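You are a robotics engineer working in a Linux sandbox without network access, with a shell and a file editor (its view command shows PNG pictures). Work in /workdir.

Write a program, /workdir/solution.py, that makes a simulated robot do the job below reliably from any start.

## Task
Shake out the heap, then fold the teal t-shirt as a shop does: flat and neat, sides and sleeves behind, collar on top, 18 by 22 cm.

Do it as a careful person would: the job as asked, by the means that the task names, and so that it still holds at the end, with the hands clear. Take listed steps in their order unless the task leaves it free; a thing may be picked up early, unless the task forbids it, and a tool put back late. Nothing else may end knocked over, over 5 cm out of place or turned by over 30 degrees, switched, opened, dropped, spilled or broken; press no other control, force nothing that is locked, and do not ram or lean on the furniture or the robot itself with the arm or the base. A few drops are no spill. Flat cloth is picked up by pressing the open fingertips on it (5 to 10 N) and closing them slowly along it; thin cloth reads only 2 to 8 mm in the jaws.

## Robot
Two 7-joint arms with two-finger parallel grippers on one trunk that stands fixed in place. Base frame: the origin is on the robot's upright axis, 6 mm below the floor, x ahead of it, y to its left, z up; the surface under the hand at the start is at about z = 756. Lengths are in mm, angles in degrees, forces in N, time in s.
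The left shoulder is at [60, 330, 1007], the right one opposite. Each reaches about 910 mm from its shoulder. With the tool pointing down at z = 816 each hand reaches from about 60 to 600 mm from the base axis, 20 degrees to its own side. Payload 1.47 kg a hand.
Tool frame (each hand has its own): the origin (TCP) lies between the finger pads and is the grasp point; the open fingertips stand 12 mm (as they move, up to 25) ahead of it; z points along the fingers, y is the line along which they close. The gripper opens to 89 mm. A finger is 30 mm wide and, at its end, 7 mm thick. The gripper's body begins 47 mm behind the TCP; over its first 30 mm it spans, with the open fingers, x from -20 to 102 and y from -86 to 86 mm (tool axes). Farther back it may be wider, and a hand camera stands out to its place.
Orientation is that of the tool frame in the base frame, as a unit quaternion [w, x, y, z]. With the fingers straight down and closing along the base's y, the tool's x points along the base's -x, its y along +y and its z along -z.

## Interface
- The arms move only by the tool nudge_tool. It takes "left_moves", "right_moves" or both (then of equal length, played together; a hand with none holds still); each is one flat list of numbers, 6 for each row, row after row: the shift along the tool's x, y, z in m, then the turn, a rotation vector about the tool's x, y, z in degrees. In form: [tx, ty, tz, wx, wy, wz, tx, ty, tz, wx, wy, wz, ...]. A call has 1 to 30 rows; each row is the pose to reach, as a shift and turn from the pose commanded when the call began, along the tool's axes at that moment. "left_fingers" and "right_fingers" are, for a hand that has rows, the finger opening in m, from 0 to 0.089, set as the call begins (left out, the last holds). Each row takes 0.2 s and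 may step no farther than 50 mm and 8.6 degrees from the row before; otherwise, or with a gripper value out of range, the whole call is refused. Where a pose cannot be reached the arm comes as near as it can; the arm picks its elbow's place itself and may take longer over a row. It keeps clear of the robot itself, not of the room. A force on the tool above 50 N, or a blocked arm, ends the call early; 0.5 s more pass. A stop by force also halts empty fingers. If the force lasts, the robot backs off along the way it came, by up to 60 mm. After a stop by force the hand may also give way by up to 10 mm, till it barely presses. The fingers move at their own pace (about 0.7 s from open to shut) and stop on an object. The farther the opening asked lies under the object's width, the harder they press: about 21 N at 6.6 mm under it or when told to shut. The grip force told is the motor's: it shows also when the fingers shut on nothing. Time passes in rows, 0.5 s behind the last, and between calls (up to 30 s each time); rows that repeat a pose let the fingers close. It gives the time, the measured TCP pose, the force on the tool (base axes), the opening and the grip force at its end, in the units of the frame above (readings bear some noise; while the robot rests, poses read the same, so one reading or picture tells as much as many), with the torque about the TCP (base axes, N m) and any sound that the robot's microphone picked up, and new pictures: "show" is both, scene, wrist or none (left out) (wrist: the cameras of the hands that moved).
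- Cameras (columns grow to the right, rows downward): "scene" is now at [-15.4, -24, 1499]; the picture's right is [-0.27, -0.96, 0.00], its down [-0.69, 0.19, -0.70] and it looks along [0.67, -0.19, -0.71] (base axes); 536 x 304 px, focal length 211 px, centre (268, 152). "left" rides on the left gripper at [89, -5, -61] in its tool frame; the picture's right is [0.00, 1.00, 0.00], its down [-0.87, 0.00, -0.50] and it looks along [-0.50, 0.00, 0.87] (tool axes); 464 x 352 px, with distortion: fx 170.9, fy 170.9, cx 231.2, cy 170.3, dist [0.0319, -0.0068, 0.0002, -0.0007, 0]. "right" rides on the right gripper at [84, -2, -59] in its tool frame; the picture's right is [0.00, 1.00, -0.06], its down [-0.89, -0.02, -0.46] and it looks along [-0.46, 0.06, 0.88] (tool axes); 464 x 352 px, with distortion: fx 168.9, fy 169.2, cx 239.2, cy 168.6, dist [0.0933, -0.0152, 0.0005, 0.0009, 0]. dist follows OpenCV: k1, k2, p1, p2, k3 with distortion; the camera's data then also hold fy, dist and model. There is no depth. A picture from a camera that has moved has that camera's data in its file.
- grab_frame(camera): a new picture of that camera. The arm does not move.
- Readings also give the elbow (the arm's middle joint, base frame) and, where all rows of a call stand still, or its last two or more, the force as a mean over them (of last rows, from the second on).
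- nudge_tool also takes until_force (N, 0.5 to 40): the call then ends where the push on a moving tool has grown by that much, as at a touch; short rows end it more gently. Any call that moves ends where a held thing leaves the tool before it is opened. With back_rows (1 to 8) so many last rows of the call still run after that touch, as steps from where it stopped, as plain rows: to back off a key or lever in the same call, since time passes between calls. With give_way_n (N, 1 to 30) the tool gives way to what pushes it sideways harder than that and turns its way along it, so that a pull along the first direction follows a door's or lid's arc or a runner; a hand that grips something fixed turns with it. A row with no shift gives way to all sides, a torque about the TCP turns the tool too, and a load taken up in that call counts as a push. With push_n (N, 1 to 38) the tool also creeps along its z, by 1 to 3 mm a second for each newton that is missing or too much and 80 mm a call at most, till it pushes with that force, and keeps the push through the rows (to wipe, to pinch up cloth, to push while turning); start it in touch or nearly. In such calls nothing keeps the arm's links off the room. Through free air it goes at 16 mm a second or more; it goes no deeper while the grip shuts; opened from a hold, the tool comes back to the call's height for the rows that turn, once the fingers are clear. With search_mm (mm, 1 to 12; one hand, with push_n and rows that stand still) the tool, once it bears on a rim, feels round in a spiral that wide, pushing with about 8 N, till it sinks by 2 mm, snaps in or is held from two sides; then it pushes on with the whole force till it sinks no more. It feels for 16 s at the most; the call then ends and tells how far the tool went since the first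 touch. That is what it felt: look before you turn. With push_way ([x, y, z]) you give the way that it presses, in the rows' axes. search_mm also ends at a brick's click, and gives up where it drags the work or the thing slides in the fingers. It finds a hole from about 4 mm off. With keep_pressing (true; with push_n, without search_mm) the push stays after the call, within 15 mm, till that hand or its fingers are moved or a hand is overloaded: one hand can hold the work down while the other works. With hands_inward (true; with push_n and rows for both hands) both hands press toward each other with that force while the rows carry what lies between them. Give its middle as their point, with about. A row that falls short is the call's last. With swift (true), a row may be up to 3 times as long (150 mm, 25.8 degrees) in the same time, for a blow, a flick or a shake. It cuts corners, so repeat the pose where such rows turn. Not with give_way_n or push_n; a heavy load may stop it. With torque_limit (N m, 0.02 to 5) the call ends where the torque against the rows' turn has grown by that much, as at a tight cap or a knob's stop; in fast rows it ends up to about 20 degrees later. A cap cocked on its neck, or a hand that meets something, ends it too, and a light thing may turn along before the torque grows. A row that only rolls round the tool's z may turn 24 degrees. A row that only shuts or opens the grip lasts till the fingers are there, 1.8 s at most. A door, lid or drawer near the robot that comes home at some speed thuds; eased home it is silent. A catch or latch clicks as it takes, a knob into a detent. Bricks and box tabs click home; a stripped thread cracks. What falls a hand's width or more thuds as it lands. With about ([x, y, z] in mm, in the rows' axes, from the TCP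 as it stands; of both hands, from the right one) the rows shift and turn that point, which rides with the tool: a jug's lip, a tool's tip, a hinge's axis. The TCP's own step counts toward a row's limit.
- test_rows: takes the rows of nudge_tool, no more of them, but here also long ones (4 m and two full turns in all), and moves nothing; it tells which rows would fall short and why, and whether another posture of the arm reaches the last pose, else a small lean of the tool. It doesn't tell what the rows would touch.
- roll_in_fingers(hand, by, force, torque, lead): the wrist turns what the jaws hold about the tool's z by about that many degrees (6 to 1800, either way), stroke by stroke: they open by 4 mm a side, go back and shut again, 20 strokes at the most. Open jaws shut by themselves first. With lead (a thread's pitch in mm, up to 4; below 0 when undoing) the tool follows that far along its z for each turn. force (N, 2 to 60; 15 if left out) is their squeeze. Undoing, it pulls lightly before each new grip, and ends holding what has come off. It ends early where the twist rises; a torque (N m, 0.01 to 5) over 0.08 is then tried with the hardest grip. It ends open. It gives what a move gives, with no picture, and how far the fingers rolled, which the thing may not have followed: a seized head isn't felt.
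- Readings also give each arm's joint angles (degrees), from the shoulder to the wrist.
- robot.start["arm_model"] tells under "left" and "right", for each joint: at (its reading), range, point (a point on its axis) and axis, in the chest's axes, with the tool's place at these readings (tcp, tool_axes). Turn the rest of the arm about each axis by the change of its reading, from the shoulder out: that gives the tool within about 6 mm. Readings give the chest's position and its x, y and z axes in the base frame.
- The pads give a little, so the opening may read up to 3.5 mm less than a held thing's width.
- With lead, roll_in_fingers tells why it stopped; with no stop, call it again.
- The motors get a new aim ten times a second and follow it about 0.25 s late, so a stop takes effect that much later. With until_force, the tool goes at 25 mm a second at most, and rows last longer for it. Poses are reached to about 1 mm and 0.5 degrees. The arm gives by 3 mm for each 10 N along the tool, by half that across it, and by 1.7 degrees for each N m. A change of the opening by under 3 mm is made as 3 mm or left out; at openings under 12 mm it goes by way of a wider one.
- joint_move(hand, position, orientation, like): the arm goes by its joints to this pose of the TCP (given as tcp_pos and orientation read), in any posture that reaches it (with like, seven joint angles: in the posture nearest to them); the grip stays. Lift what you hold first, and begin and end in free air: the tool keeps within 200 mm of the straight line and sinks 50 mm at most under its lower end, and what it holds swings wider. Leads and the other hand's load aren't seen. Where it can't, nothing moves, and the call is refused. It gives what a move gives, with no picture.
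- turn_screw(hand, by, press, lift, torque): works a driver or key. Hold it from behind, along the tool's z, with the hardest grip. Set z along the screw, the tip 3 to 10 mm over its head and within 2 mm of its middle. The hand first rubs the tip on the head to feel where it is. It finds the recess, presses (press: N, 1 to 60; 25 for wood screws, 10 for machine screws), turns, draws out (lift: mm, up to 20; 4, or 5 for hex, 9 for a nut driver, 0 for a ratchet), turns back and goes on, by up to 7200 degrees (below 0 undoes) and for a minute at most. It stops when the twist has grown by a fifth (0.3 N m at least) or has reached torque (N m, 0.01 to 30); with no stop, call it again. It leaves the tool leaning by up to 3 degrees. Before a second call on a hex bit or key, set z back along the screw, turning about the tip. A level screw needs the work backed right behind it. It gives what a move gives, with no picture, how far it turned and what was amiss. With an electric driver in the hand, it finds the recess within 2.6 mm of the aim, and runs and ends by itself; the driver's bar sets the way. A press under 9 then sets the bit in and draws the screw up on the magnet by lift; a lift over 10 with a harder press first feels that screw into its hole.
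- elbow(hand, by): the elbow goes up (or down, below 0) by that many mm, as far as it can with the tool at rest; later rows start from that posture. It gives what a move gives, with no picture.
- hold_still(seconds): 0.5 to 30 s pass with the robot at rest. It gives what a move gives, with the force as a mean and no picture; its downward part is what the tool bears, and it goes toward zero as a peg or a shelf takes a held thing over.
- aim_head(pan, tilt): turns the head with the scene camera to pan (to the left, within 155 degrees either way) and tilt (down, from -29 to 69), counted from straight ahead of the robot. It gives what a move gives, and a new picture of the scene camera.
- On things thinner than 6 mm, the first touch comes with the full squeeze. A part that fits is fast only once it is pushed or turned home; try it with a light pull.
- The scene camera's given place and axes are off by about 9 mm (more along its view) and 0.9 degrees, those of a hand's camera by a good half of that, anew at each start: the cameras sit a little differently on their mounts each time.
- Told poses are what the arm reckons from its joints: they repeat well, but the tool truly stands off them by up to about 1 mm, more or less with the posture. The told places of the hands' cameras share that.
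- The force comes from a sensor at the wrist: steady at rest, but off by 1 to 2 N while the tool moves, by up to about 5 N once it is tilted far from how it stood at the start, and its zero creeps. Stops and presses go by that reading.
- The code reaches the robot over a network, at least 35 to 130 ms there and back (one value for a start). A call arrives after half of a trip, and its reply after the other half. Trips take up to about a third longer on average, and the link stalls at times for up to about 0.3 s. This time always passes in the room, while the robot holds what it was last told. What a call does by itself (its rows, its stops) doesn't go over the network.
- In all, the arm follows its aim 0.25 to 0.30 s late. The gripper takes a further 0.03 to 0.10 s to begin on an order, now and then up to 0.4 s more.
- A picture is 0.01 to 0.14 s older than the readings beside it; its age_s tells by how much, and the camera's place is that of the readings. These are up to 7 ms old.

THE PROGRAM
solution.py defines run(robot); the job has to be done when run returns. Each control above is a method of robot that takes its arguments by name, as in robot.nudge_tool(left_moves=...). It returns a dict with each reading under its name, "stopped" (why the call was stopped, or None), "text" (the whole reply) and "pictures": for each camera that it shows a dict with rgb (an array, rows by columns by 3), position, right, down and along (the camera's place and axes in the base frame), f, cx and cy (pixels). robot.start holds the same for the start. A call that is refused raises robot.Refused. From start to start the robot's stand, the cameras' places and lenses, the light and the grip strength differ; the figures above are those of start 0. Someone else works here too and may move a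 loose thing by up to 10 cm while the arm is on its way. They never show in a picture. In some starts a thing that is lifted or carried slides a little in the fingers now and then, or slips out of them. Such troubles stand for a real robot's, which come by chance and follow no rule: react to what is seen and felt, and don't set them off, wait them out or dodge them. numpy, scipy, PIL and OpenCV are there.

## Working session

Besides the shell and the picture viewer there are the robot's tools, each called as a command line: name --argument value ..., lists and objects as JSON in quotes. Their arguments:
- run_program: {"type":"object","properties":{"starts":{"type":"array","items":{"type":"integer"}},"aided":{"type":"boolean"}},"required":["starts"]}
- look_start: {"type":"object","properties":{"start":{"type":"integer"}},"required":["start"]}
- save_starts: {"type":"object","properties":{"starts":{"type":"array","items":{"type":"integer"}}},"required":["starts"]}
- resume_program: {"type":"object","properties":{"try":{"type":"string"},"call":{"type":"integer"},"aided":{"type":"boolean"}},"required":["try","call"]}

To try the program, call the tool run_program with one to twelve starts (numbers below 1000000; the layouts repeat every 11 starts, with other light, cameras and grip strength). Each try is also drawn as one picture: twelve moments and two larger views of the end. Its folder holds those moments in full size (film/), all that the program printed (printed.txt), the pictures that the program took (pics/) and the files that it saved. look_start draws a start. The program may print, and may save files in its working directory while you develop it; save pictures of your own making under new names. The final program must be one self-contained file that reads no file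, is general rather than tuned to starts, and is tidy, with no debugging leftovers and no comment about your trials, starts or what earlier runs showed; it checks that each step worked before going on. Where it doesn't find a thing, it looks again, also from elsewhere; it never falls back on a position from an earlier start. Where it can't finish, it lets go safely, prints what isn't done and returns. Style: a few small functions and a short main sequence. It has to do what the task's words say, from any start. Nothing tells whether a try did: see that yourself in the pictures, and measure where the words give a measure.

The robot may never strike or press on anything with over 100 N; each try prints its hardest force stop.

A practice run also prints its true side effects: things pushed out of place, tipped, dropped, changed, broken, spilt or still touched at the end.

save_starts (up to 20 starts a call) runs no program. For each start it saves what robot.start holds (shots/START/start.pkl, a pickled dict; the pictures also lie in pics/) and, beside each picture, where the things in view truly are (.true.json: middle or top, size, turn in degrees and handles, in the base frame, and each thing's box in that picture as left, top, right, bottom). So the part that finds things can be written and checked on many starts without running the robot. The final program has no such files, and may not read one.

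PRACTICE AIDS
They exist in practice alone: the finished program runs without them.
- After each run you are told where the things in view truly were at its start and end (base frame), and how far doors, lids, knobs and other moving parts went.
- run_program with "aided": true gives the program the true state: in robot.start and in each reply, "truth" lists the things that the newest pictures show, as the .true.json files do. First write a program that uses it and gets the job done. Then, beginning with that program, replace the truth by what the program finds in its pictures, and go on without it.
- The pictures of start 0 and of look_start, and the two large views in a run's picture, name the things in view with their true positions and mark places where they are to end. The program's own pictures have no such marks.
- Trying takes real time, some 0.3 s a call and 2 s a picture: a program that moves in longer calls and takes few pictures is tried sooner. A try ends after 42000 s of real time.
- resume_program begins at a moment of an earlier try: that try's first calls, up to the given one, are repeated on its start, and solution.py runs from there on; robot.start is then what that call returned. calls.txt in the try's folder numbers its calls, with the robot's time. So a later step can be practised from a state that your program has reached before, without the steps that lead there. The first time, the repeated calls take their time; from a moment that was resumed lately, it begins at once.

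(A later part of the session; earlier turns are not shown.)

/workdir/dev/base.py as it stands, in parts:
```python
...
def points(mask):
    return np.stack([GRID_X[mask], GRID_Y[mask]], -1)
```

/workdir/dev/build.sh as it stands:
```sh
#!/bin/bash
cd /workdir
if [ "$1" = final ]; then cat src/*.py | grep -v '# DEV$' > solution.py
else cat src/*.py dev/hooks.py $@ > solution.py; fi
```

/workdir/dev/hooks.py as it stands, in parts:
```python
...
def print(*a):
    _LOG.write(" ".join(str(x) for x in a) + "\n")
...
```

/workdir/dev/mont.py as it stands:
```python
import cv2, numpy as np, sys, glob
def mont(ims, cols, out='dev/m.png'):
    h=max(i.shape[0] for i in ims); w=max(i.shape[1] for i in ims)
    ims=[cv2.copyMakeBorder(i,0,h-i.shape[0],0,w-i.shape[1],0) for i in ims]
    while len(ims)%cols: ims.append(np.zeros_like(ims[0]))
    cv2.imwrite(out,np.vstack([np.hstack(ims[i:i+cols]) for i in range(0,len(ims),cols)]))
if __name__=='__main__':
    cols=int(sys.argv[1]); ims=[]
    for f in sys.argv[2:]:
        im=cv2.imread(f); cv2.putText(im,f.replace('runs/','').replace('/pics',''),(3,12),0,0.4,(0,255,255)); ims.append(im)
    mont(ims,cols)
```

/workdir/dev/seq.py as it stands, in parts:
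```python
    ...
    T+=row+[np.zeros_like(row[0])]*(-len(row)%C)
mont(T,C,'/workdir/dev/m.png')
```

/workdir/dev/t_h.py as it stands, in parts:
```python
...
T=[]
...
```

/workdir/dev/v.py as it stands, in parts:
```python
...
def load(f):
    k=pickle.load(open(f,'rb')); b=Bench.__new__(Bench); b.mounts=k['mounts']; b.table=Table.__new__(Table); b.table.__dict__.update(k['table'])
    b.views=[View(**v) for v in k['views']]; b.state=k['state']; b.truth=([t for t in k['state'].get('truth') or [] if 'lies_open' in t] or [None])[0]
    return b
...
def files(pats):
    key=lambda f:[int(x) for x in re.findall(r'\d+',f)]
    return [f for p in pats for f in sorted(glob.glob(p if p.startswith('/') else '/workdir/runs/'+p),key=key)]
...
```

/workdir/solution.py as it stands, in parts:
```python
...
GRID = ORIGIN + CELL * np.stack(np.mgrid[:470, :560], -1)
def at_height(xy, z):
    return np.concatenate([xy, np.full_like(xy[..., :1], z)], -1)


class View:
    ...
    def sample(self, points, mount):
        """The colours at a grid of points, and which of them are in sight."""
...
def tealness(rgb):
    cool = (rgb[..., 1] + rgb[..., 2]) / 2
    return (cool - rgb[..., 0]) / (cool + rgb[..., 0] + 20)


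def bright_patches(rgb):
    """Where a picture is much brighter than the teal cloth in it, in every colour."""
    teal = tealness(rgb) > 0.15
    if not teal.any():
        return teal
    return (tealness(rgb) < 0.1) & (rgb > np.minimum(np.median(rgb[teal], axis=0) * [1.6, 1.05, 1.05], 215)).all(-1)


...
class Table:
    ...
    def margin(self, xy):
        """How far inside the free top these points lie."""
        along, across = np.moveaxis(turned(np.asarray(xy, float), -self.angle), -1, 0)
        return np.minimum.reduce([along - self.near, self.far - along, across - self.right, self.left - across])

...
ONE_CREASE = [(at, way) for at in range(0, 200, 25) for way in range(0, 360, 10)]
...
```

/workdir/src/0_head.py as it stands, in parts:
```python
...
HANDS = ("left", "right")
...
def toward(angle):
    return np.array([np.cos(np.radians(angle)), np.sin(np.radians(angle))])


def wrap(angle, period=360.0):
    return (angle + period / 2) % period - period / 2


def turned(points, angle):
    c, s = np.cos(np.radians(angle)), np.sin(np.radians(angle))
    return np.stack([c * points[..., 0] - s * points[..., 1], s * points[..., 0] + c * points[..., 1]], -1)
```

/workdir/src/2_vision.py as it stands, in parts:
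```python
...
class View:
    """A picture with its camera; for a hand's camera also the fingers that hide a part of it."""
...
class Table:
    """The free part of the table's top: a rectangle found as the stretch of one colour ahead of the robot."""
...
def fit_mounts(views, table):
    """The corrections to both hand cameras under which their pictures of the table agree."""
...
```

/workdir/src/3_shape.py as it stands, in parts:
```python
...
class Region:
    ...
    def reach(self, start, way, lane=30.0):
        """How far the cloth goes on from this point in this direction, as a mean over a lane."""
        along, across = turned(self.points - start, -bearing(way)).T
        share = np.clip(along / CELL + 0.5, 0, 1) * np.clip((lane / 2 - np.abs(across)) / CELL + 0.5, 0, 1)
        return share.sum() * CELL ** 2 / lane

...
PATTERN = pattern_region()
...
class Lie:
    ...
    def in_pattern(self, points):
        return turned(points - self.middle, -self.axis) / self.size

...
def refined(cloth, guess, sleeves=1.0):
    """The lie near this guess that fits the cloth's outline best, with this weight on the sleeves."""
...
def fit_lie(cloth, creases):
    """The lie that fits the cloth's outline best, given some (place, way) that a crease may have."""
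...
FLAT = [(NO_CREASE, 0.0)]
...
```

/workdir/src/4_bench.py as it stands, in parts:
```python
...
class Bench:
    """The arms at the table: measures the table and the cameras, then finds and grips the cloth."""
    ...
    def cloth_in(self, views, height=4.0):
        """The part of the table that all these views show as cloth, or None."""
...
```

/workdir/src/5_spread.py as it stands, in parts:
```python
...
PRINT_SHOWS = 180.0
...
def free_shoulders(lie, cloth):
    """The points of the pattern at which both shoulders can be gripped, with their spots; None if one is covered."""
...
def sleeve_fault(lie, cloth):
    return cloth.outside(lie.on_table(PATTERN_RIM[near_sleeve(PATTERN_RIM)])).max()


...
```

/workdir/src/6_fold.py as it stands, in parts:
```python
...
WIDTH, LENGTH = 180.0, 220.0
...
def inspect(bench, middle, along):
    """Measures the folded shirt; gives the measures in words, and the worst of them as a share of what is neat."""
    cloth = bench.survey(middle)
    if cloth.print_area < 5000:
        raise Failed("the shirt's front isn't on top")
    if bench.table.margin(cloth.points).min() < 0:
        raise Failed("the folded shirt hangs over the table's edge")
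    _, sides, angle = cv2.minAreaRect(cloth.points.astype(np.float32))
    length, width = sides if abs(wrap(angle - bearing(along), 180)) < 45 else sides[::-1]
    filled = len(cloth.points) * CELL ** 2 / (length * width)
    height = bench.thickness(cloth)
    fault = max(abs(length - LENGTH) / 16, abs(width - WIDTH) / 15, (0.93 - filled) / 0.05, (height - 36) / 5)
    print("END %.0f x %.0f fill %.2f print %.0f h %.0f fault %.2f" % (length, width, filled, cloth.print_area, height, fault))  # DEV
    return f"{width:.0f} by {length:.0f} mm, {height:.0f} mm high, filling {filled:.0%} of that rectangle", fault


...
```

```bash
cd /workdir && head -c 900 runs/031_start91/calls.txt; echo; ls runs/031_start91/pics | head -16 | tr '\n' ' '; cat runs/031_start91/pics/000_left.json 2>/dev/null | head -c 700; ls runs/031_start91
```

```text
1 1.7 s nudge_tool
2 1.8 s grab_frame
3 1.8 s grab_frame
4 4.0 s nudge_tool
5 4.1 s grab_frame
6 4.1 s grab_frame
7 7.0 s nudge_tool
8 9.5 s nudge_tool
9 11.4 s aim_head
10 14.0 s nudge_tool
11 14.1 s grab_frame
12 14.1 s grab_frame
13 17.5 s nudge_tool
14 17.5 s grab_frame
15 19.5 s nudge_tool
16 21.7 s nudge_tool
17 24.1 s nudge_tool
18 25.9 s nudge_tool
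19 29.4 s nudge_tool
20 29.4 s grab_frame
21 31.9 s nudge_tool
22 32.0 s grab_frame
23 34.7 s nudge_tool
24 37.1 s nudge_tool
25 39.5 s nudge_tool
26 42.2 s nudge_tool
27 44.8 s nudge_tool
28 44.8 s grab_frame
29 46.9 s nudge_tool
30 47.7 s nudge_tool
31 50.3 s nudge_tool
32 50.4 s grab_frame
33 50.4 s grab_frame
34 53.0 s nudge_tool
35 53.0 s grab_frame
36 53.1 s grab_frame
37 57.2 s nudge_tool
38 58.8 s nudge_tool
39 60.6 s nudge_tool
40 61.8 s nudge_tool
41 64.5 s nudge_tool
42 66.4 s nudge_tool
43 69.0 s nudge_tool
44 72.1 s nudge_
000_left.json 000_left.png 000_right.json 000_right.png 000_scene.json 000_scene.png 002_left.json 002_left.png 003_right.json 003_right.png 005_left.json 005_left.png 006_right.json 006_right.png 010_scene.json 010_scene.png {"position": [274.8, 146.9, 1146.6], "right": [0.1024, 0.9947, -0.0154], "down": [0.8699, -0.082, 0.4865], "along": [0.4826, -0.0632, -0.8736], "f": 208.2, "cx": 228.2, "cy": 169.8, "fy": 207.9, "dist": [0.0482, -0.0345, -0.0007, 0.0002, 0], "model": "radial", "age_s": 0.091}calls.txt
film
film.png
pics
printed.txt
solution.py
```

```bash
cd /workdir && cat > dev/replay.py <<'E'
"""replays vision on the pictures of final-build runs"""
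import sys,json; sys.path.insert(0,'/workdir/dev')
from v import *
TZ={90:753,91:758,92:760,93:748,94:748,95:750.5,96:756,97:748,98:753,100:755,101:753,121:757}
BYLAYOUT={k%11:v for k,v in TZ.items()}
def pic(j):
    p=json.load(open(j)); p={k:(np.array(v,float) if isinstance(v,list) else v) for k,v in p.items()}
    p['rgb']=np.ascontiguousarray(cv2.imread(j[:-4]+'png')[...,::-1]); return p
def axes(p): return np.column_stack([p[k] for k in ('right','down','along')])
class Replay:
    def __init__(s,d):
        s.d=d; T0=np.diag([-1.,1,-1]); s.cam={h:T0.T@axes(pic(f'{d}/pics/000_{h}.json')) for h in HANDS}
        b=s.b=Bench.__new__(Bench); b.mounts={c:np.zeros(6) for c in (*HANDS,None)}
        vs=[s.view(n,h) for n,h in ((0,'left'),(0,'right'),(2,'left'),(3,'right'),(5,'left'),(6,'right'))]
        b.table=Table(vs); b.table.z=BYLAYOUT[int(d.split('start')[1])%11]-2; b.mounts.update(fit_mounts(vs,b.table))
    def view(s,n,h):
        p=pic(f'{s.d}/pics/{n:03d}_{h}.json'); T=axes(p)@s.cam[h].T
        return View(p,h,p['position']-T@[87,-3,-60],T)
    def cloth(s,n): return s.b.cloth_in([s.view(n,'left'),s.view(n+1,'right')])
    def pairs(s):
        ns=[int(j.split('/')[-1][:3]) for j in sorted(glob.glob(f'{s.d}/pics/*_left.json'))]
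        return [n for n in ns if n>6 and glob.glob(f'{s.d}/pics/{n+1:03d}_right.json')]
E
cat > dev/t_rej.py <<'E'
from replay import *
for d,ns in (('031_start91',(109,257,275,403,419,579)),('031_start100',(71,118,136)),('031_start97',(57,161,177)),('031_start98',(58,))):
    r=Replay('/workdir/runs/'+d)
    for n in ns:
        c=r.cloth(n); f=refined(c,fit_lie(c,FLAT).values,sleeves=0)
        sl=lambda p: np.sum(np.abs(p[:,1])<120)/max(1,np.sum(np.abs(p[:,0]+110)<45))
        print(d,n,'err %.1f worst %.1f slender %.3f sleeve %.0f print %.0f size %.3f'%(f.error,f.worst,sl(f.in_pattern(c.points))/sl(PATTERN.points)-1,sleeve_fault(f,c),c.print_area,f.size), bool(free_shoulders(f,c)))
E
cat > dev/t_skew.py <<'E'
from replay import *
for d in files(sys.argv[1:]):
    r=Replay(d); c=r.cloth(r.pairs()[-2]); mid=c.points.mean(0)
    _,sides,angle=cv2.minAreaRect(c.points.astype(np.float32))
    o=[]
    for da in (-3,0,3):
        al=toward(wrap(angle,90)+da)
        ln=[sum(c.reach(mid+s*turned(al,90),w,36) for w in (al,-al)) for s in (55,-55)]; o.append(ln[0]-ln[1])
    print(d.split('/')[-1],np.round(sorted(sides)),np.round(o,1))
E
cd dev && (python t_rej.py & python t_skew.py '030_start*' > /tmp/a.txt & python t_skew.py '031_start*' > /tmp/b.txt; wait; cat /tmp/a.txt /tmp/b.txt)
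```

```text
031_start91 109 err 3.3 worst 12.1 slender -0.017 sleeve 7 print 0 size 0.960 True
031_start91 257 err 3.0 worst 17.8 slender -0.018 sleeve 25 print 0 size 0.938 True
031_start91 275 err 3.1 worst 16.1 slender -0.028 sleeve 22 print 0 size 0.939 True
031_start91 403 err 4.1 worst 24.4 slender 0.013 sleeve 13 print 0 size 0.969 True
031_start91 419 err 4.4 worst 21.0 slender -0.022 sleeve 22 print 0 size 0.949 True
031_start91 579 err 1.0 worst 4.3 slender -0.003 sleeve 20 print 0 size 0.969 True
030_start78 [175. 223.] [ 0.3 -0.3 -1.3]
030_start79 [181. 224.] [ 3.7 -0.7 -2.5]
030_start80 [181. 225.] [ 1.4 -4.  -7.2]
030_start81 [173. 221.] [ 0.3 -4.2 -7.6]
030_start82 [180. 224.] [-2.1 -4.1 -5.7]
030_start83 [188. 217.] [ -7.5  -9.5 -11.4]
030_start84 [178. 218.] [ 2.5  0.1 -2. ]
030_start85 [174. 224.] [9.  7.  4.8]
030_start86 [182. 233.] [-3.7 -6.7 -8.9]
030_start87 [170. 218.] [4.4 6.9 9. ]
030_start89 [180. 428.] [-171.8 -184.4 -142.1]
030_start110 [184. 219.] [2.4 5.  6.1]
031_start90 [178. 226.] [ 2.8 -3.  -8.1]
031_start91 [185. 221.] [7.  6.4 4.4]
031_start92 [184. 214.] [-1.5 -1.4 -1.8]
031_start93 [175. 227.] [ -5.9  -8.4 -10.3]
031_start94 [176. 222.] [ -3.2  -6.7 -10. ]
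031_start95 [173. 220.] [0.3 1.1 0.8]
031_start96 [179. 220.] [-0.3 -4.3 -6.5]
031_start97 [175. 220.] [-1.8 -5.6 -9.1]
031_start98 [172. 232.] [ -4.3 -10.9 -16.3]Traceback (most recent call last):
  File "/workdir/dev/t_rej.py", line 3, in <module>
    r=Replay('/workdir/runs/'+d)
  File "/workdir/dev/replay.py", line 14, in __init__
    vs=[s.view(n,h) for n,h in ((0,'left'),(0,'right'),(2,'left'),(3,'right'),(5,'left'),(6,'right'))]
        ~~~~~~^^^^^
  File "/workdir/dev/replay.py", line 17, in view
    p=pic(f'{s.d}/pics/{n:03d}_{h}.json'); T=axes(p)@s.cam[h].T
  File "/workdir/dev/replay.py", line 7, in pic
    p=json.load(open(j)); p={k:(np.array(v,float) if isinstance(v,list) else v) for k,v in p.items()}
                ~~~~^^^
FileNotFoundError: [Errno 2] No such file or directory: '/workdir/runs/031_start100/pics/006_right.json'
Traceback (most recent call last):
  File "/workdir/dev/t_skew.py", line 3, in <module>
    r=Replay(d); c=r.cloth(r.pairs()[-2]); mid=c.points.mean(0)
  File "/workdir/dev/replay.py", line 14, in __init__
    vs=[s.view(n,h) for n,h in ((0,'left'),(0,'right'),(2,'left'),(3,'right'),(5,'left'),(6,'right'))]
        ~~~~~~^^^^^
  File "/workdir/dev/replay.py", line 17, in view
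    p=pic(f'{s.d}/pics/{n:03d}_{h}.json'); T=axes(p)@s.cam[h].T
  File "/workdir/dev/replay.py", line 7, in pic
    p=json.load(open(j)); p={k:(np.array(v,float) if isinstance(v,list) else v) for k,v in p.items()}
                ~~~~^^^
FileNotFoundError: [Errno 2] No such file or directory: '/workdir/runs/031_start100/pics/006_right.json'
```

```bash
cd /workdir && ls runs/031_start100/pics/*.png | head -10 | xargs -n1 basename | tr '\n' ' '; echo; head -12 runs/031_start100/calls.txt | tr '\n' ';'; echo; ls runs/030_start89/pics/*.png | tail -7 | xargs -n1 basename | tr '\n' ' '; echo; tail -9 runs/030_start89/calls.txt | tr '\n' ';'; cat runs/030_start89/printed.txt
```

```text
000_left.png 000_right.png 000_scene.png 002_left.png 003_right.png 005_left.png 007_right.png 010_scene.png 012_left.png 013_right.png 
1 2.2 s nudge_tool;2 2.3 s grab_frame;3 2.5 s grab_frame;4 4.9 s nudge_tool;5 5.0 s grab_frame;6 5.1 s grab_frame;7 7.4 s nudge_tool;8 10.0 s nudge_tool;9 11.9 s aim_head;10 13.8 s nudge_tool;11 13.9 s grab_frame;12 14.0 s grab_frame;
223_right.png 225_left.png 226_right.png 238_left.png 239_right.png 242_left.png 244_right.png 
202 336.7 s nudge_tool;203 339.6 s nudge_tool;204 339.7 s grab_frame;205 339.8 s grab_frame;206 344.0 s joint_move;207 346.2 s nudge_tool;208 346.3 s grab_frame;209 346.4 s grab_frame;210 349.6 s nudge_tool;Folded to 172 by 220 mm, 39 mm high, filling 94% of that rectangle
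```

```bash
cd /workdir && md5sum solution.py && python - <<'E'
import re
f='dev/replay.py'; s=open(f).read()
s=s.replace("""        vs=[s.view(n,h) for n,h in ((0,'left'),(0,'right'),(2,'left'),(3,'right'),(5,'left'),(6,'right'))]
""","""        s.all=[(int(j.split('/')[-1][:3]),j.split('_')[-1][:-5]) for j in sorted(glob.glob(f'{d}/pics/*.json'))]
        vs=[s.view(n,h) for n,h in [a for a in s.all if a[1]!='scene'][:6]]
""")
s=s[:s.index("    def cloth(s,n)")]+"""    def cloth(s,n): return s.b.cloth_in([s.view(n,'left'),s.view(*s.all[s.all.index((n,'left'))+1])])
    def pairs(s): return [a[0] for a,b in zip(s.all,s.all[1:]) if a[0]>7 and (a[1],b[1])==HANDS and b[0]-a[0]<=2]
"""
open(f,'w').write(s)
E
cd dev && (python t_rej.py > /tmp/c.txt & python t_skew.py '030_start89' > /tmp/a.txt & python t_skew.py '031_start98' '031_start1*' > /tmp/b.txt; wait; cat /tmp/c.txt /tmp/a.txt /tmp/b.txt)
```

```text
116497a57dd438c45cb68e12d07ccd47  solution.py
031_start91 109 err 3.3 worst 12.1 slender -0.017 sleeve 7 print 0 size 0.960 True
031_start91 257 err 3.0 worst 17.8 slender -0.018 sleeve 25 print 0 size 0.938 True
031_start91 275 err 3.1 worst 16.1 slender -0.028 sleeve 22 print 0 size 0.939 True
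031_start91 403 err 4.1 worst 24.4 slender 0.013 sleeve 13 print 0 size 0.969 True
031_start91 419 err 4.4 worst 21.0 slender -0.022 sleeve 22 print 0 size 0.949 True
031_start91 579 err 1.0 worst 4.3 slender -0.003 sleeve 20 print 0 size 0.969 True
031_start100 71 err 1.8 worst 10.3 slender -0.006 sleeve 15 print 0 size 0.975 True
031_start100 118 err 2.1 worst 15.3 slender 0.025 sleeve 24 print 0 size 0.957 True
031_start100 136 err 2.3 worst 9.7 slender -0.008 sleeve 23 print 0 size 0.958 True
031_start97 57 err 1.7 worst 7.2 slender 0.023 sleeve 21 print 8 size 0.977 True
031_start97 161 err 2.5 worst 21.6 slender 0.026 sleeve 10 print 0 size 0.978 True
031_start97 177 err 1.6 worst 6.5 slender -0.014 sleeve 18 print 0 size 0.975 True
031_start98 58 err 2.1 worst 8.3 slender -0.021 sleeve 10 print 0 size 0.970 True
030_start89 [172. 220.] [-2.4 -5.  -7.1]
031_start98 [172. 232.] [ -4.3 -10.9 -16.3]
031_start100 [183. 222.] [-15.6 -18.7 -20. ]
031_start101 [181. 217.] [-6.  -3.7 -1.4]
031_start121 [187. 221.] [-3.4 -2.2 -1.8]
```

```bash
cd /workdir/dev && cat > t_100.py <<'E'
from replay import *
r=Replay('/workdir/runs/031_start100'); print([a for a in r.all if 66<=a[0]<=106])
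print(r.b.table.__dict__)
T=[]
for dz in (-3,-1.5,0,1.5,3):
    r.b.table.z=753+dz
    vs=[r.view(n,h) for n,h in [a for a in r.all if a[1]!='scene'][:6]]; r.b.mounts.update(fit_mounts(vs,r.b.table))
    c=r.cloth(71); f=refined(c,fit_lie(c,FLAT).values,sleeves=0)
    sl=lambda p: np.sum(np.abs(p[:,1])<120)/max(1,np.sum(np.abs(p[:,0]+110)<45))
    print(dz,'whole',c.whole,'err %.1f worst %.1f slender %.3f sleeve %.0f print %.0f size %.3f'%(f.error,f.worst,sl(f.in_pattern(c.points))/sl(PATTERN.points)-1,sleeve_fault(f,c),c.print_area,f.size), bool(free_shoulders(f,c)))
for n,h in [a for a in r.all if 71<=a[0]<=100]:
    im=cv2.resize(cv2.imread(f'{r.d}/pics/{n:03d}_{h}.png'),(348,264)); cv2.putText(im,f'{n} {h}',(3,14),0,0.5,(255,255,255)); T.append(im)
mont(T,4,'/workdir/dev/m.png')
E
python t_100.py
```

```text
[(71, 'left'), (72, 'right'), (75, 'left'), (76, 'right'), (78, 'right'), (86, 'scene'), (88, 'left'), (96, 'scene'), (103, 'left'), (104, 'right')]
{'z': 753, 'angle': np.float64(-7.0), 'near': np.float64(234.0), 'far': np.float64(924.0), 'right': np.float64(-398.0), 'left': np.float64(386.0)}
-3 whole True err 1.9 worst 10.0 slender -0.005 sleeve 15 print 0 size 0.975 True
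-1.5 whole True err 1.9 worst 10.5 slender -0.006 sleeve 15 print 0 size 0.974 True
0 whole True err 1.8 worst 10.3 slender -0.006 sleeve 15 print 0 size 0.975 True
1.5 whole True err 1.9 worst 11.2 slender -0.006 sleeve 15 print 0 size 0.975 True
3 whole True err 1.9 worst 11.1 slender -0.006 sleeve 15 print 0 size 0.975 True
```

View /workdir/dev/m.png

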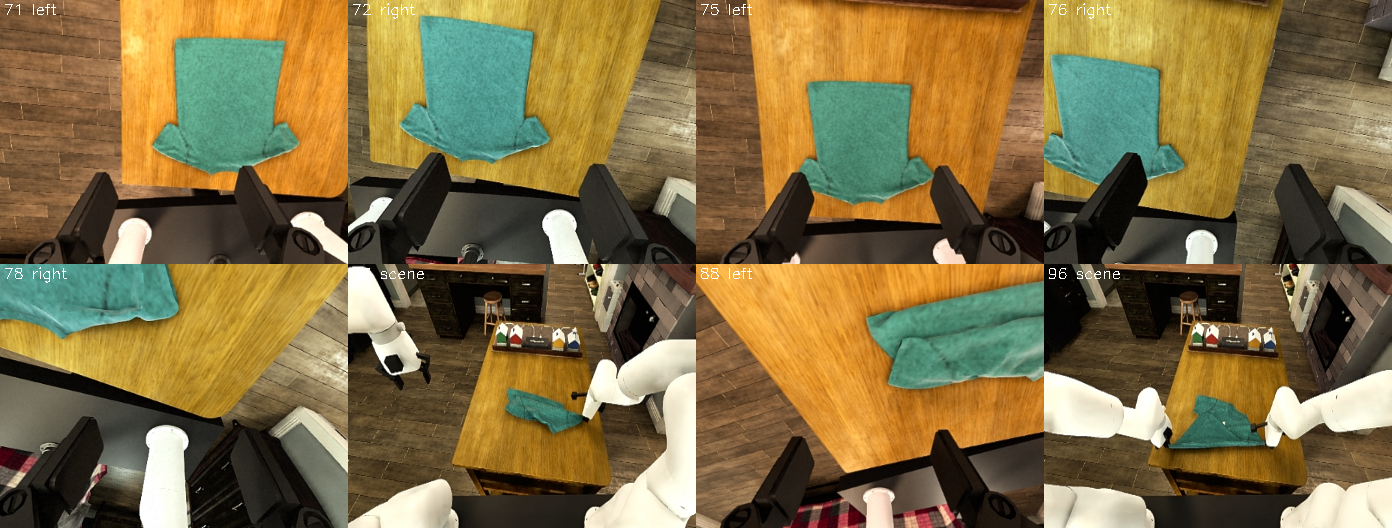

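```bash
cd /workdir/dev && md5sum ../solution.py && cat > t_100.py <<'E'
from replay import *
r=Replay('/workdir/runs/031_start100'); b=r.b
V=[r.view(*a) for a in ((71,'left'),(72,'right'),(75,'left'),(76,'right'))]
sl=lambda p: np.sum(np.abs(p[:,1])<120)/max(1,np.sum(np.abs(p[:,0]+110)<45))
T=[]
for idx in ((0,1),(0,1,2,3),(2,),(3,)):
    c=b.cloth_in([V[i] for i in idx]); f=refined(c,fit_lie(c,FLAT).values,sleeves=0)
    print(idx,'whole',c.whole,'err %.1f worst %.1f slender %.3f sleeve %.0f print %.0f size %.3f'%(f.error,f.worst,sl(f.in_pattern(c.points))/sl(PATTERN.points)-1,sleeve_fault(f,c),c.print_area,f.size), bool(free_shoulders(f,c)))
c=b.cloth_in(V); top=b.table.margin(GRID)
for v in V:
    rgb,seen=v.sample(at_height(GRID,b.table.z+4),b.mounts[v.hand])
    surely=seen&(tealness(rgb)>0.14)&(top>-40)
    pr=bright_patches(rgb)&seen&(top>0)&ndimage.binary_closing(surely|~seen,iterations=25)
    im=(rgb*np.where(seen,1,0.45)[...,None]).astype(np.uint8)[...,::-1].copy(); im[pr]=(255,0,255); im[np.abs(c.field)<1.5]=(0,0,255)
    T.append(np.ascontiguousarray(im[20:380,110:450][::-1,::-1]))
mont(T,4,'/workdir/dev/m.png')
E
python t_100.py
```

```text
116497a57dd438c45cb68e12d07ccd47  ../solution.py
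(0, 1) whole True err 1.8 worst 10.3 slender -0.006 sleeve 15 print 0 size 0.975 True
(0, 1, 2, 3) whole True err 1.8 worst 9.1 slender -0.006 sleeve 18 print 188 size 0.968 True
(2,) whole False err 7.8 worst 73.0 slender -0.022 sleeve 112 print 188 size 0.969 False
(3,) whole False err 53.8 worst 174.5 slender -0.477 sleeve 136 print 0 size 0.900 False
```

View /workdir/dev/m.png

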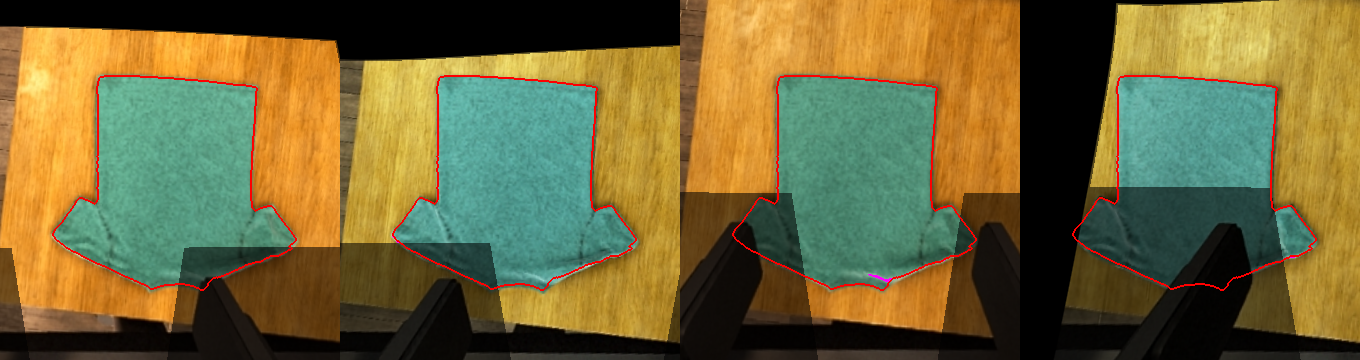

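```bash
cd /workdir/dev && python - <<'E'
import glob,re,numpy as np
for f in sorted(glob.glob('/workdir/runs/03[01]_start*/printed.txt'))+sorted(glob.glob('/workdir/runs/02[45]_start*/printed.txt')):
    o=[]
    for w,l,h,p in re.findall(r'Folded to (\d+) by (\d+) mm, (\d+) mm high, filling (\d+)%',open(f).read()):
        v=np.maximum([abs(int(l)-220)/16,abs(int(w)-180)/15,(93-int(p))/5,(int(h)-36)/5],0); o.append('%.2f/%.2f'%(v.max(),np.linalg.norm(v)))
    print(f.split('/')[-2].replace('_start',' s'),*o,end=' | ')
E
echo; cat > t_pr.py <<'E'
from replay import *
r=Replay('/workdir/runs/031_start91')
for n in (59,317,362,536):
    c=r.cloth(n); f=refined(c,fit_lie(c,FLAT).values,sleeves=0); print(n,round(f.error,1),c.print_area)
E
python t_pr.py; grep -n "PRINT_SHOWS\|5000\|fault" ../src/*.py
```

```text
030 s110 0.40/0.48 | 030 s78 0.40/0.42 | 030 s79 0.80/0.84 | 030 s80 0.60/0.79 | 030 s81 0.40/0.44 | 030 s82 0.40/0.47 | 030 s83 0.60/0.82 | 030 s84 1.20/1.59 0.20/0.27 | 030 s85 0.40/0.51 | 030 s86 0.81/0.93 | 030 s87 0.67/0.67 | 030 s89 0.60/0.80 | 031 s100 0.60/0.64 | 031 s101 0.12/0.14 | 031 s121 0.47/0.51 | 031 s90 0.38/0.45 | 031 s91 0.60/0.72 | 031 s92 0.38/0.46 | 031 s93 0.44/0.59 | 031 s94 0.27/0.29 | 031 s95 0.60/0.76 | 031 s96 0.20/0.21 | 031 s97 1.60/1.66 0.27/0.27 | 031 s98 0.62/1.18 | 024 s57 0.75/0.80 | 024 s58 0.53/0.83 | 024 s59 0.38/0.40 | 024 s60 0.38/0.46 | 024 s61 0.40/0.49 | 024 s62 0.40/0.48 | 024 s63 0.60/0.82 | 024 s64 0.40/0.54 | 024 s65 | 024 s77 0.81/1.18 | 024 s88 | 024 s99 0.33/0.41 | 025 s65 0.56/0.65 | 025 s67 1.20/1.39 1.20/1.77 | 025 s68 0.40/0.50 | 025 s69 0.56/0.69 | 025 s70 0.40/0.55 | 025 s71 0.25/0.28 | 025 s72 0.40/0.58 | 025 s73 0.20/0.27 | 025 s74 0.13/0.13 | 025 s75 0.31/0.31 | 025 s76 0.31/0.42 | 025 s88 0.38/0.46 | 
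59 1.8 7752.0
317 5.0 7148.0
362 3.9 7820.0
536 4.9 6828.0
../src/5_spread.py:8:PRINT_SHOWS = 180.0
../src/5_spread.py:129:    if cloth and cloth.print_area > PRINT_SHOWS:
../src/5_spread.py:190:def sleeve_fault(lie, cloth):
../src/5_spread.py:200:        face_down = cloth.print_area < PRINT_SHOWS
../src/5_spread.py:202:        print("fit", *["%.1f %.1f size %.3f axis %.0f crease %.0f %.0f |" % (l.error, l.worst, l.size, l.axis, l.crease_at, bearing(l.normal)) for l in (flat, lie)], "print", cloth.print_area, "sleeve", round(sleeve_fault(flat, cloth)))  # DEV
../src/5_spread.py:204:        if face_down and body_is_flat(flat, cloth, 0.03 * leeway) and sleeve_fault(flat, cloth) < 22 * leeway:
../src/6_fold.py:110:    if cloth.print_area < 5000:
../src/6_fold.py:118:    fault = max(abs(length - LENGTH) / 16, abs(width - WIDTH) / 15, (0.93 - filled) / 0.05, (height - 36) / 5)
../src/6_fold.py:119:    print("END %.0f x %.0f fill %.2f print %.0f h %.0f fault %.2f" % (length, width, filled, cloth.print_area, height, fault))  # DEV
../src/6_fold.py:120:    return f"{width:.0f} by {length:.0f} mm, {height:.0f} mm high, filling {filled:.0%} of that rectangle", fault
../src/6_fold.py:131:            measures, fault = inspect(bench, middle, along)
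../src/6_fold.py:133:            if fault <= allowed:
```

```bash
cd /workdir && md5sum solution.py && cat src/*.py | grep -v '# DEV$' | md5sum && cp -r src dev/old/src_031 && python - <<'E'
def sub(f,a,b):
    s=open(f).read(); assert s.count(a)==1,(f,a,s.count(a)); open(f,'w').write(s.replace(a,b))
sub('src/5_spread.py',"PRINT_SHOWS = 180.0\n","PRINT_SHOWS, WHOLE_PRINT = 180.0, 5000.0\n")
sub('src/5_spread.py',"        face_down = cloth.print_area < PRINT_SHOWS\n        lie = flat if flat.error < 6 else fit_lie(cloth, ONE_CREASE)\n",
"        lies_open = flat.error < 6\n        face_down = cloth.print_area < (WHOLE_PRINT / 5 if lies_open else PRINT_SHOWS)\n        lie = flat if lies_open else fit_lie(cloth, ONE_CREASE)\n")
sub('src/6_fold.py',"cloth.print_area < 5000:","cloth.print_area < WHOLE_PRINT:")
sub('src/6_fold.py',"    fault = max(abs(length - LENGTH) / 16, abs(width - WIDTH) / 15, (0.93 - filled) / 0.05, (height - 36) / 5)\n",
"    faults = abs(length - LENGTH) / 16, abs(width - WIDTH) / 15, (0.93 - filled) / 0.05, (height - 36) / 5\n    fault = np.linalg.norm(np.maximum(faults, 0))\n")
sub('src/6_fold.py',"gives the measures in words, and the worst of them as a share of what is neat.","gives the measures in words, and their faults taken together (up to 1 is neat).")
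E
dev/build.sh final && diff dev/old/final_v15.py solution.py; cp solution.py dev/old/final_v16.py; md5sum solution.py; awk 'length>120' solution.py | wc -l; python -m py_compile solution.py && echo compiled
timeout 300 python dev/mock.py 2>&1 | tail -5
```

```text
116497a57dd438c45cb68e12d07ccd47  solution.py
116497a57dd438c45cb68e12d07ccd47  -
755c755
< PRINT_SHOWS = 180.0
---
> PRINT_SHOWS, WHOLE_PRINT = 180.0, 5000.0
939,940c939,941
<         face_down = cloth.print_area < PRINT_SHOWS
<         lie = flat if flat.error < 6 else fit_lie(cloth, ONE_CREASE)
---
>         lies_open = flat.error < 6
>         face_down = cloth.print_area < (WHOLE_PRINT / 5 if lies_open else PRINT_SHOWS)
>         lie = flat if lies_open else fit_lie(cloth, ONE_CREASE)
1068c1069
<     """Measures the folded shirt; gives the measures in words, and the worst of them as a share of what is neat."""
---
>     """Measures the folded shirt; gives the measures in words, and their faults taken together (up to 1 is neat)."""
1070c1071
<     if cloth.print_area < 5000:
---
>     if cloth.print_area < WHOLE_PRINT:
1078c1079,1080
<     fault = max(abs(length - LENGTH) / 16, abs(width - WIDTH) / 15, (0.93 - filled) / 0.05, (height - 36) / 5)
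---
>     faults = abs(length - LENGTH) / 16, abs(width - WIDTH) / 15, (0.93 - filled) / 0.05, (height - 36) / 5
>     fault = np.linalg.norm(np.maximum(faults, 0))
500e17a1a28b3bdc90c967576b7666f1  solution.py
0
compiled
Traceback (most recent call last):
  File "/workdir/dev/mock.py", line 6, in <module>
    start=int(sys.argv[1]); face=int(sys.argv[2])
              ~~~~~~~~^^^
IndexError: list index out of range
```

```bash
cd /workdir && md5sum solution.py dev/old/final_v16.py && ls -d runs/03[2-9]* 2>/dev/null | head; grep -c "DEV" solution.py
```

```text
500e17a1a28b3bdc90c967576b7666f1  solution.py
500e17a1a28b3bdc90c967576b7666f1  dev/old/final_v16.py
0
```

run_program --starts '[102,103,104,105,106,107,108,109,111,112,113,132]' --aided false

```text
start 102: the program ran to its end; ended at 157 s after 95 calls; force stops 0; side effects: none; picture: runs/033_start102/film.png
truly, at the start (base frame, mm): teal t-shirt middle [616.0, -201.0, 790.0], its own corners (two of the hem, then the upper outer ends) [[535.0, -198.0, 758.0], [607.0, -194.0, 758.0], [650.0, -306.0, 758.0], [568.0, -119.0, 758.0]], the middle of its top edge [698.0, -233.0, 760.0], 20% lying open
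truly, at the end (base frame, mm): teal t-shirt middle [647.0, -5.0, 771.0], its own corners (two of the hem, then the upper outer ends) [[739.0, -6.0, 772.0], [729.0, -29.0, 770.0], [663.0, 38.0, 771.0], [639.0, -2.0, 762.0]], the middle of its top edge [757.0, -2.0, 767.0], 26% lying open
Folded to 186 by 218 mm, 33 mm high, filling 92% of that rectangle

start 103: the program ran to its end; ended at 307 s after 173 calls; force stops 0; side effects: none; picture: runs/033_start103/film.png
truly, at the start (base frame, mm): teal t-shirt middle [600.0, -184.0, 792.0], its own corners (two of the hem, then the upper outer ends) [[519.0, -192.0, 760.0], [590.0, -179.0, 760.0], [646.0, -284.0, 760.0], [542.0, -109.0, 760.0]], the middle of its top edge [685.0, -206.0, 762.0], 20% lying open
truly, at the end (base frame, mm): teal t-shirt middle [618.0, -2.0, 773.0], its own corners (two of the hem, then the upper outer ends) [[713.0, 6.0, 773.0], [702.0, -17.0, 774.0], [624.0, 38.0, 776.0], [605.0, 7.0, 764.0]], the middle of its top edge [726.0, 1.0, 761.0], 24% lying open
Folded to 170 by 228 mm, 39 mm high, filling 92% of that rectangle
Folded to 166 by 220 mm, 34 mm high, filling 95% of that rectangle

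start 104: the program ran to its end; ended at 161 s after 98 calls; force stops 0; side effects: none; picture: runs/033_start104/film.png
truly, at the start (base frame, mm): teal t-shirt middle [609.0, -190.0, 780.0], its own corners (two of the hem, then the upper outer ends) [[690.0, -179.0, 748.0], [619.0, -195.0, 748.0], [559.0, -92.0, 748.0], [670.0, -263.0, 748.0]], the middle of its top edge [523.0, -172.0, 750.0], 20% lying open
truly, at the end (base frame, mm): teal t-shirt middle [615.0, -7.0, 760.0], its own corners (two of the hem, then the upper outer ends) [[708.0, -11.0, 761.0], [698.0, -30.0, 756.0], [620.0, 16.0, 762.0], [622.0, -53.0, 756.0]], the middle of its top edge [724.0, -3.0, 760.0], 25% lying open
Folded to 178 by 222 mm, 38 mm high, filling 93% of that rectangle

start 105: the program ran to its end; ended at 158 s after 86 calls; force stops 0; side effects: none; picture: runs/033_start105/film.png
truly, at the start (base frame, mm): teal t-shirt middle [602.0, -182.0, 780.0], its own corners (two of the hem, then the upper outer ends) [[682.0, -170.0, 748.0], [612.0, -187.0, 748.0], [551.0, -84.0, 748.0], [663.0, -254.0, 748.0]], the middle of its top edge [516.0, -164.0, 750.0], 20% lying open
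truly, at the end (base frame, mm): teal t-shirt middle [610.0, 7.0, 760.0], its own corners (two of the hem, then the upper outer ends) [[700.0, 8.0, 760.0], [703.0, -21.0, 757.0], [621.0, 30.0, 766.0], [629.0, -31.0, 756.0]], the middle of its top edge [718.0, 9.0, 759.0], 25% lying open
Folded to 178 by 218 mm, 36 mm high, filling 94% of that rectangle

start 106: the program ran to its end; ended at 211 s after 126 calls; force stops 0; side effects: none; picture: runs/033_start106/film.png
truly, at the start (base frame, mm): teal t-shirt middle [602.0, -129.0, 782.0], its own corners (two of the hem, then the upper outer ends) [[523.0, -145.0, 751.0], [592.0, -125.0, 751.0], [658.0, -225.0, 750.0], [539.0, -60.0, 750.0]], the middle of its top edge [690.0, -144.0, 752.0], 20% lying open
truly, at the end (base frame, mm): teal t-shirt middle [617.0, 2.0, 762.0], its own corners (two of the hem, then the upper outer ends) [[708.0, 39.0, 762.0], [703.0, -22.0, 760.0], [640.0, 40.0, 765.0], [608.0, -11.0, 754.0]], the middle of its top edge [723.0, 5.0, 751.0], 26% lying open
Folded to 180 by 224 mm, 38 mm high, filling 91% of that rectangle

start 107: the program ran to its end; ended at 144 s after 87 calls; force stops 0; side effects: none; picture: runs/033_start107/film.png
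truly, at the start (base frame, mm): teal t-shirt middle [572.0, -233.0, 788.0], its own corners (two of the hem, then the upper outer ends) [[653.0, -230.0, 756.0], [581.0, -239.0, 756.0], [532.0, -130.0, 756.0], [624.0, -311.0, 756.0]], the middle of its top edge [488.0, -205.0, 758.0], 20% lying open
truly, at the end (base frame, mm): teal t-shirt middle [613.0, -9.0, 769.0], its own corners (two of the hem, then the upper outer ends) [[702.0, -23.0, 768.0], [695.0, -41.0, 764.0], [612.0, 28.0, 769.0], [612.0, -17.0, 760.0]], the middle of its top edge [723.0, -19.0, 760.0], 25% lying open
Folded to 180 by 222 mm, 38 mm high, filling 92% of that rectangle

start 108: the program ran to its end; ended at 170 s after 98 calls; force stops 0; side effects: none; picture: runs/033_start108/film.png
truly, at the start (base frame, mm): teal t-shirt middle [561.0, -248.0, 780.0], its own corners (two of the hem, then the upper outer ends) [[642.0, -248.0, 748.0], [570.0, -255.0, 748.0], [524.0, -144.0, 748.0], [611.0, -328.0, 748.0]], the middle of its top edge [478.0, -218.0, 750.0], 20% lying open
truly, at the end (base frame, mm): teal t-shirt middle [602.0, -8.0, 761.0], its own corners (two of the hem, then the upper outer ends) [[688.0, -9.0, 764.0], [682.0, -68.0, 757.0], [617.0, 33.0, 763.0], [596.0, 3.0, 752.0]], the middle of its top edge [712.0, -12.0, 748.0], 27% lying open
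Folded to 192 by 218 mm, 38 mm high, filling 92% of that rectangle

start 109: the program ran to its end; ended at 158 s after 95 calls; force stops 0; side effects: none; picture: runs/033_start109/film.png
truly, at the start (base frame, mm): teal t-shirt middle [593.0, -212.0, 785.0], its own corners (two of the hem, then the upper outer ends) [[512.0, -217.0, 753.0], [584.0, -206.0, 753.0], [636.0, -314.0, 753.0], [538.0, -135.0, 753.0]], the middle of its top edge [678.0, -237.0, 755.0], 20% lying open
truly, at the end (base frame, mm): teal t-shirt middle [600.0, 5.0, 765.0], its own corners (two of the hem, then the upper outer ends) [[693.0, 16.0, 767.0], [689.0, -31.0, 765.0], [597.0, 47.0, 766.0], [600.0, -30.0, 765.0]], the middle of its top edge [706.0, 3.0, 762.0], 25% lying open
Folded to 187 by 212 mm, 34 mm high, filling 91% of that rectangle

start 111: the program ran to its end; ended at 165 s after 94 calls; force stops 0; side effects: none; picture: runs/033_start111/film.png
truly, at the start (base frame, mm): teal t-shirt middle [576.0, -271.0, 787.0], its own corners (two of the hem, then the upper outer ends) [[495.0, -270.0, 755.0], [567.0, -265.0, 755.0], [610.0, -376.0, 755.0], [528.0, -190.0, 755.0]], the middle of its top edge [659.0, -303.0, 757.0], 20% lying open
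truly, at the end (base frame, mm): teal t-shirt middle [623.0, -3.0, 767.0], its own corners (two of the hem, then the upper outer ends) [[711.0, 12.0, 767.0], [709.0, -35.0, 763.0], [624.0, 29.0, 768.0], [639.0, -40.0, 764.0]], the middle of its top edge [731.0, -6.0, 756.0], 26% lying open
Folded to 186 by 220 mm, 34 mm high, filling 93% of that rectangle

start 112: the program ran to its end; ended at 173 s after 86 calls; force stops 0; side effects: none; picture: runs/033_start112/film.png
truly, at the start (base frame, mm): teal t-shirt middle [616.0, -117.0, 785.0], its own corners (two of the hem, then the upper outer ends) [[536.0, -133.0, 753.0], [606.0, -112.0, 753.0], [673.0, -211.0, 753.0], [550.0, -49.0, 753.0]], the middle of its top edge [703.0, -129.0, 755.0], 20% lying open
truly, at the end (base frame, mm): teal t-shirt middle [619.0, 1.0, 766.0], its own corners (two of the hem, then the upper outer ends) [[707.0, 9.0, 766.0], [698.0, -37.0, 764.0], [635.0, 23.0, 776.0], [617.0, -24.0, 757.0]], the middle of its top edge [728.0, 5.0, 754.0], 25% lying open
Folded to 176 by 222 mm, 36 mm high, filling 92% of that rectangle

start 113: the program ran to its end; ended at 168 s after 98 calls; force stops 0; side effects: none; picture: runs/033_start113/film.png
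truly, at the start (base frame, mm): teal t-shirt middle [616.0, -201.0, 790.0], its own corners (two of the hem, then the upper outer ends) [[535.0, -198.0, 758.0], [607.0, -194.0, 758.0], [650.0, -306.0, 758.0], [568.0, -119.0, 758.0]], the middle of its top edge [698.0, -233.0, 760.0], 20% lying open
truly, at the end (base frame, mm): teal t-shirt middle [644.0, -3.0, 770.0], its own corners (two of the hem, then the upper outer ends) [[726.0, -4.0, 771.0], [725.0, -28.0, 767.0], [653.0, 30.0, 768.0], [646.0, -16.0, 761.0]], the middle of its top edge [755.0, -5.0, 759.0], 26% lying open
Folded to 184 by 226 mm, 36 mm high, filling 91% of that rectangle

start 132: the program ran to its end; ended at 210 s after 118 calls; force stops 0; side effects: none; picture: runs/033_start132/film.png
truly, at the start (base frame, mm): teal t-shirt middle [615.0, -243.0, 793.0], its own corners (two of the hem, then the upper outer ends) [[541.0, -202.0, 757.0], [579.0, -228.0, 758.0], [669.0, -261.0, 757.0], [576.0, -170.0, 757.0]], the middle of its top edge [630.0, -207.0, 757.0], 17% lying open
truly, at the end (base frame, mm): teal t-shirt middle [650.0, -8.0, 770.0], its own corners (two of the hem, then the upper outer ends) [[744.0, -7.0, 770.0], [734.0, -29.0, 769.0], [651.0, 27.0, 768.0], [652.0, -4.0, 762.0]], the middle of its top edge [760.0, -1.0, 772.0], 25% lying open
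Folded to 182 by 221 mm, 36 mm high, filling 90% of that rectangle
```

```bash
cd /workdir && ls -d runs/032* 2>&1 | head -3; python dev/fin.py 6 033 -n; md5sum solution.py runs/033_start102/solution.py
```

```text
ls: cannot access 'runs/032*': No such file or directory
500e17a1a28b3bdc90c967576b7666f1  solution.py
500e17a1a28b3bdc90c967576b7666f1  runs/033_start102/solution.py
```

View /workdir/dev/m.png

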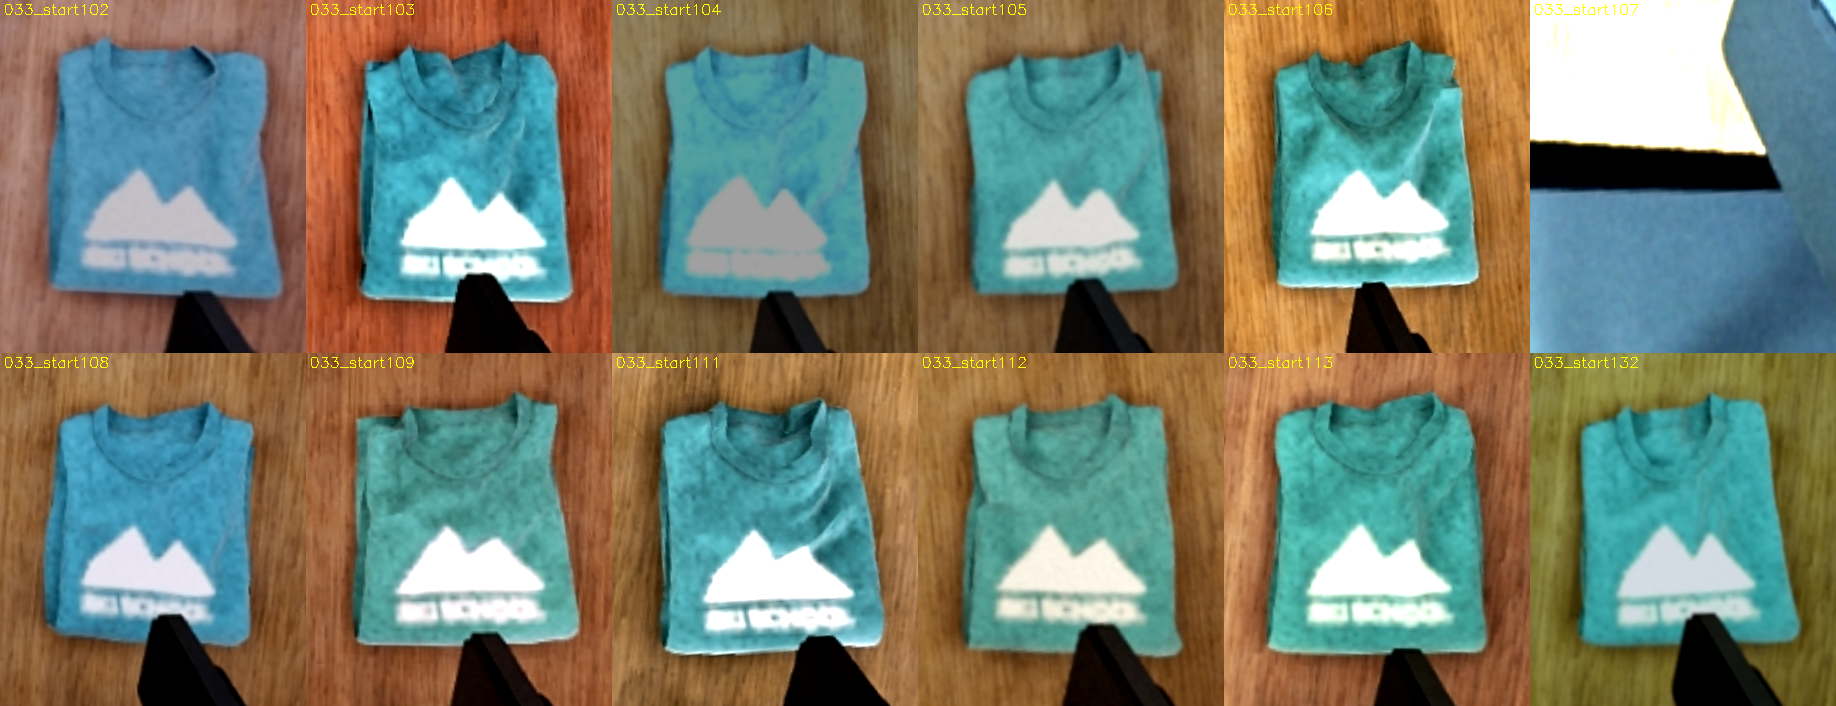

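```bash
cd /workdir && python - <<'E'
import cv2,glob,numpy as np
rows=[]
for s in (107,106,102):
    ims=[cv2.imread(p) for p in sorted(glob.glob(f'runs/033_start{s}/pics/*.png'))[-2:]]
    ims=[ims[0][40:280,215:455],ims[1][40:280,20:260]]
    film=cv2.imread(f'runs/033_start{s}/film.png')[600:1000,0:640]
    rows.append(np.hstack([cv2.resize(i,(400,400),interpolation=cv2.INTER_CUBIC) for i in ims]+[film]))
cv2.imwrite('dev/m_close.png',np.vstack(rows))
E
grep -nE "open\(|pickle|imwrite|truth|DEV|sleep" solution.py; grep -n "print(" solution.py
```

```text
1093:            print("Folded to", measures)
1098:            print("A step failed:", trouble)
1109:        print("Not done: the shirt is neither shaken out nor folded;", trouble)
1114:        print("Not done: the shirt isn't folded flat and to size;", trouble)
```

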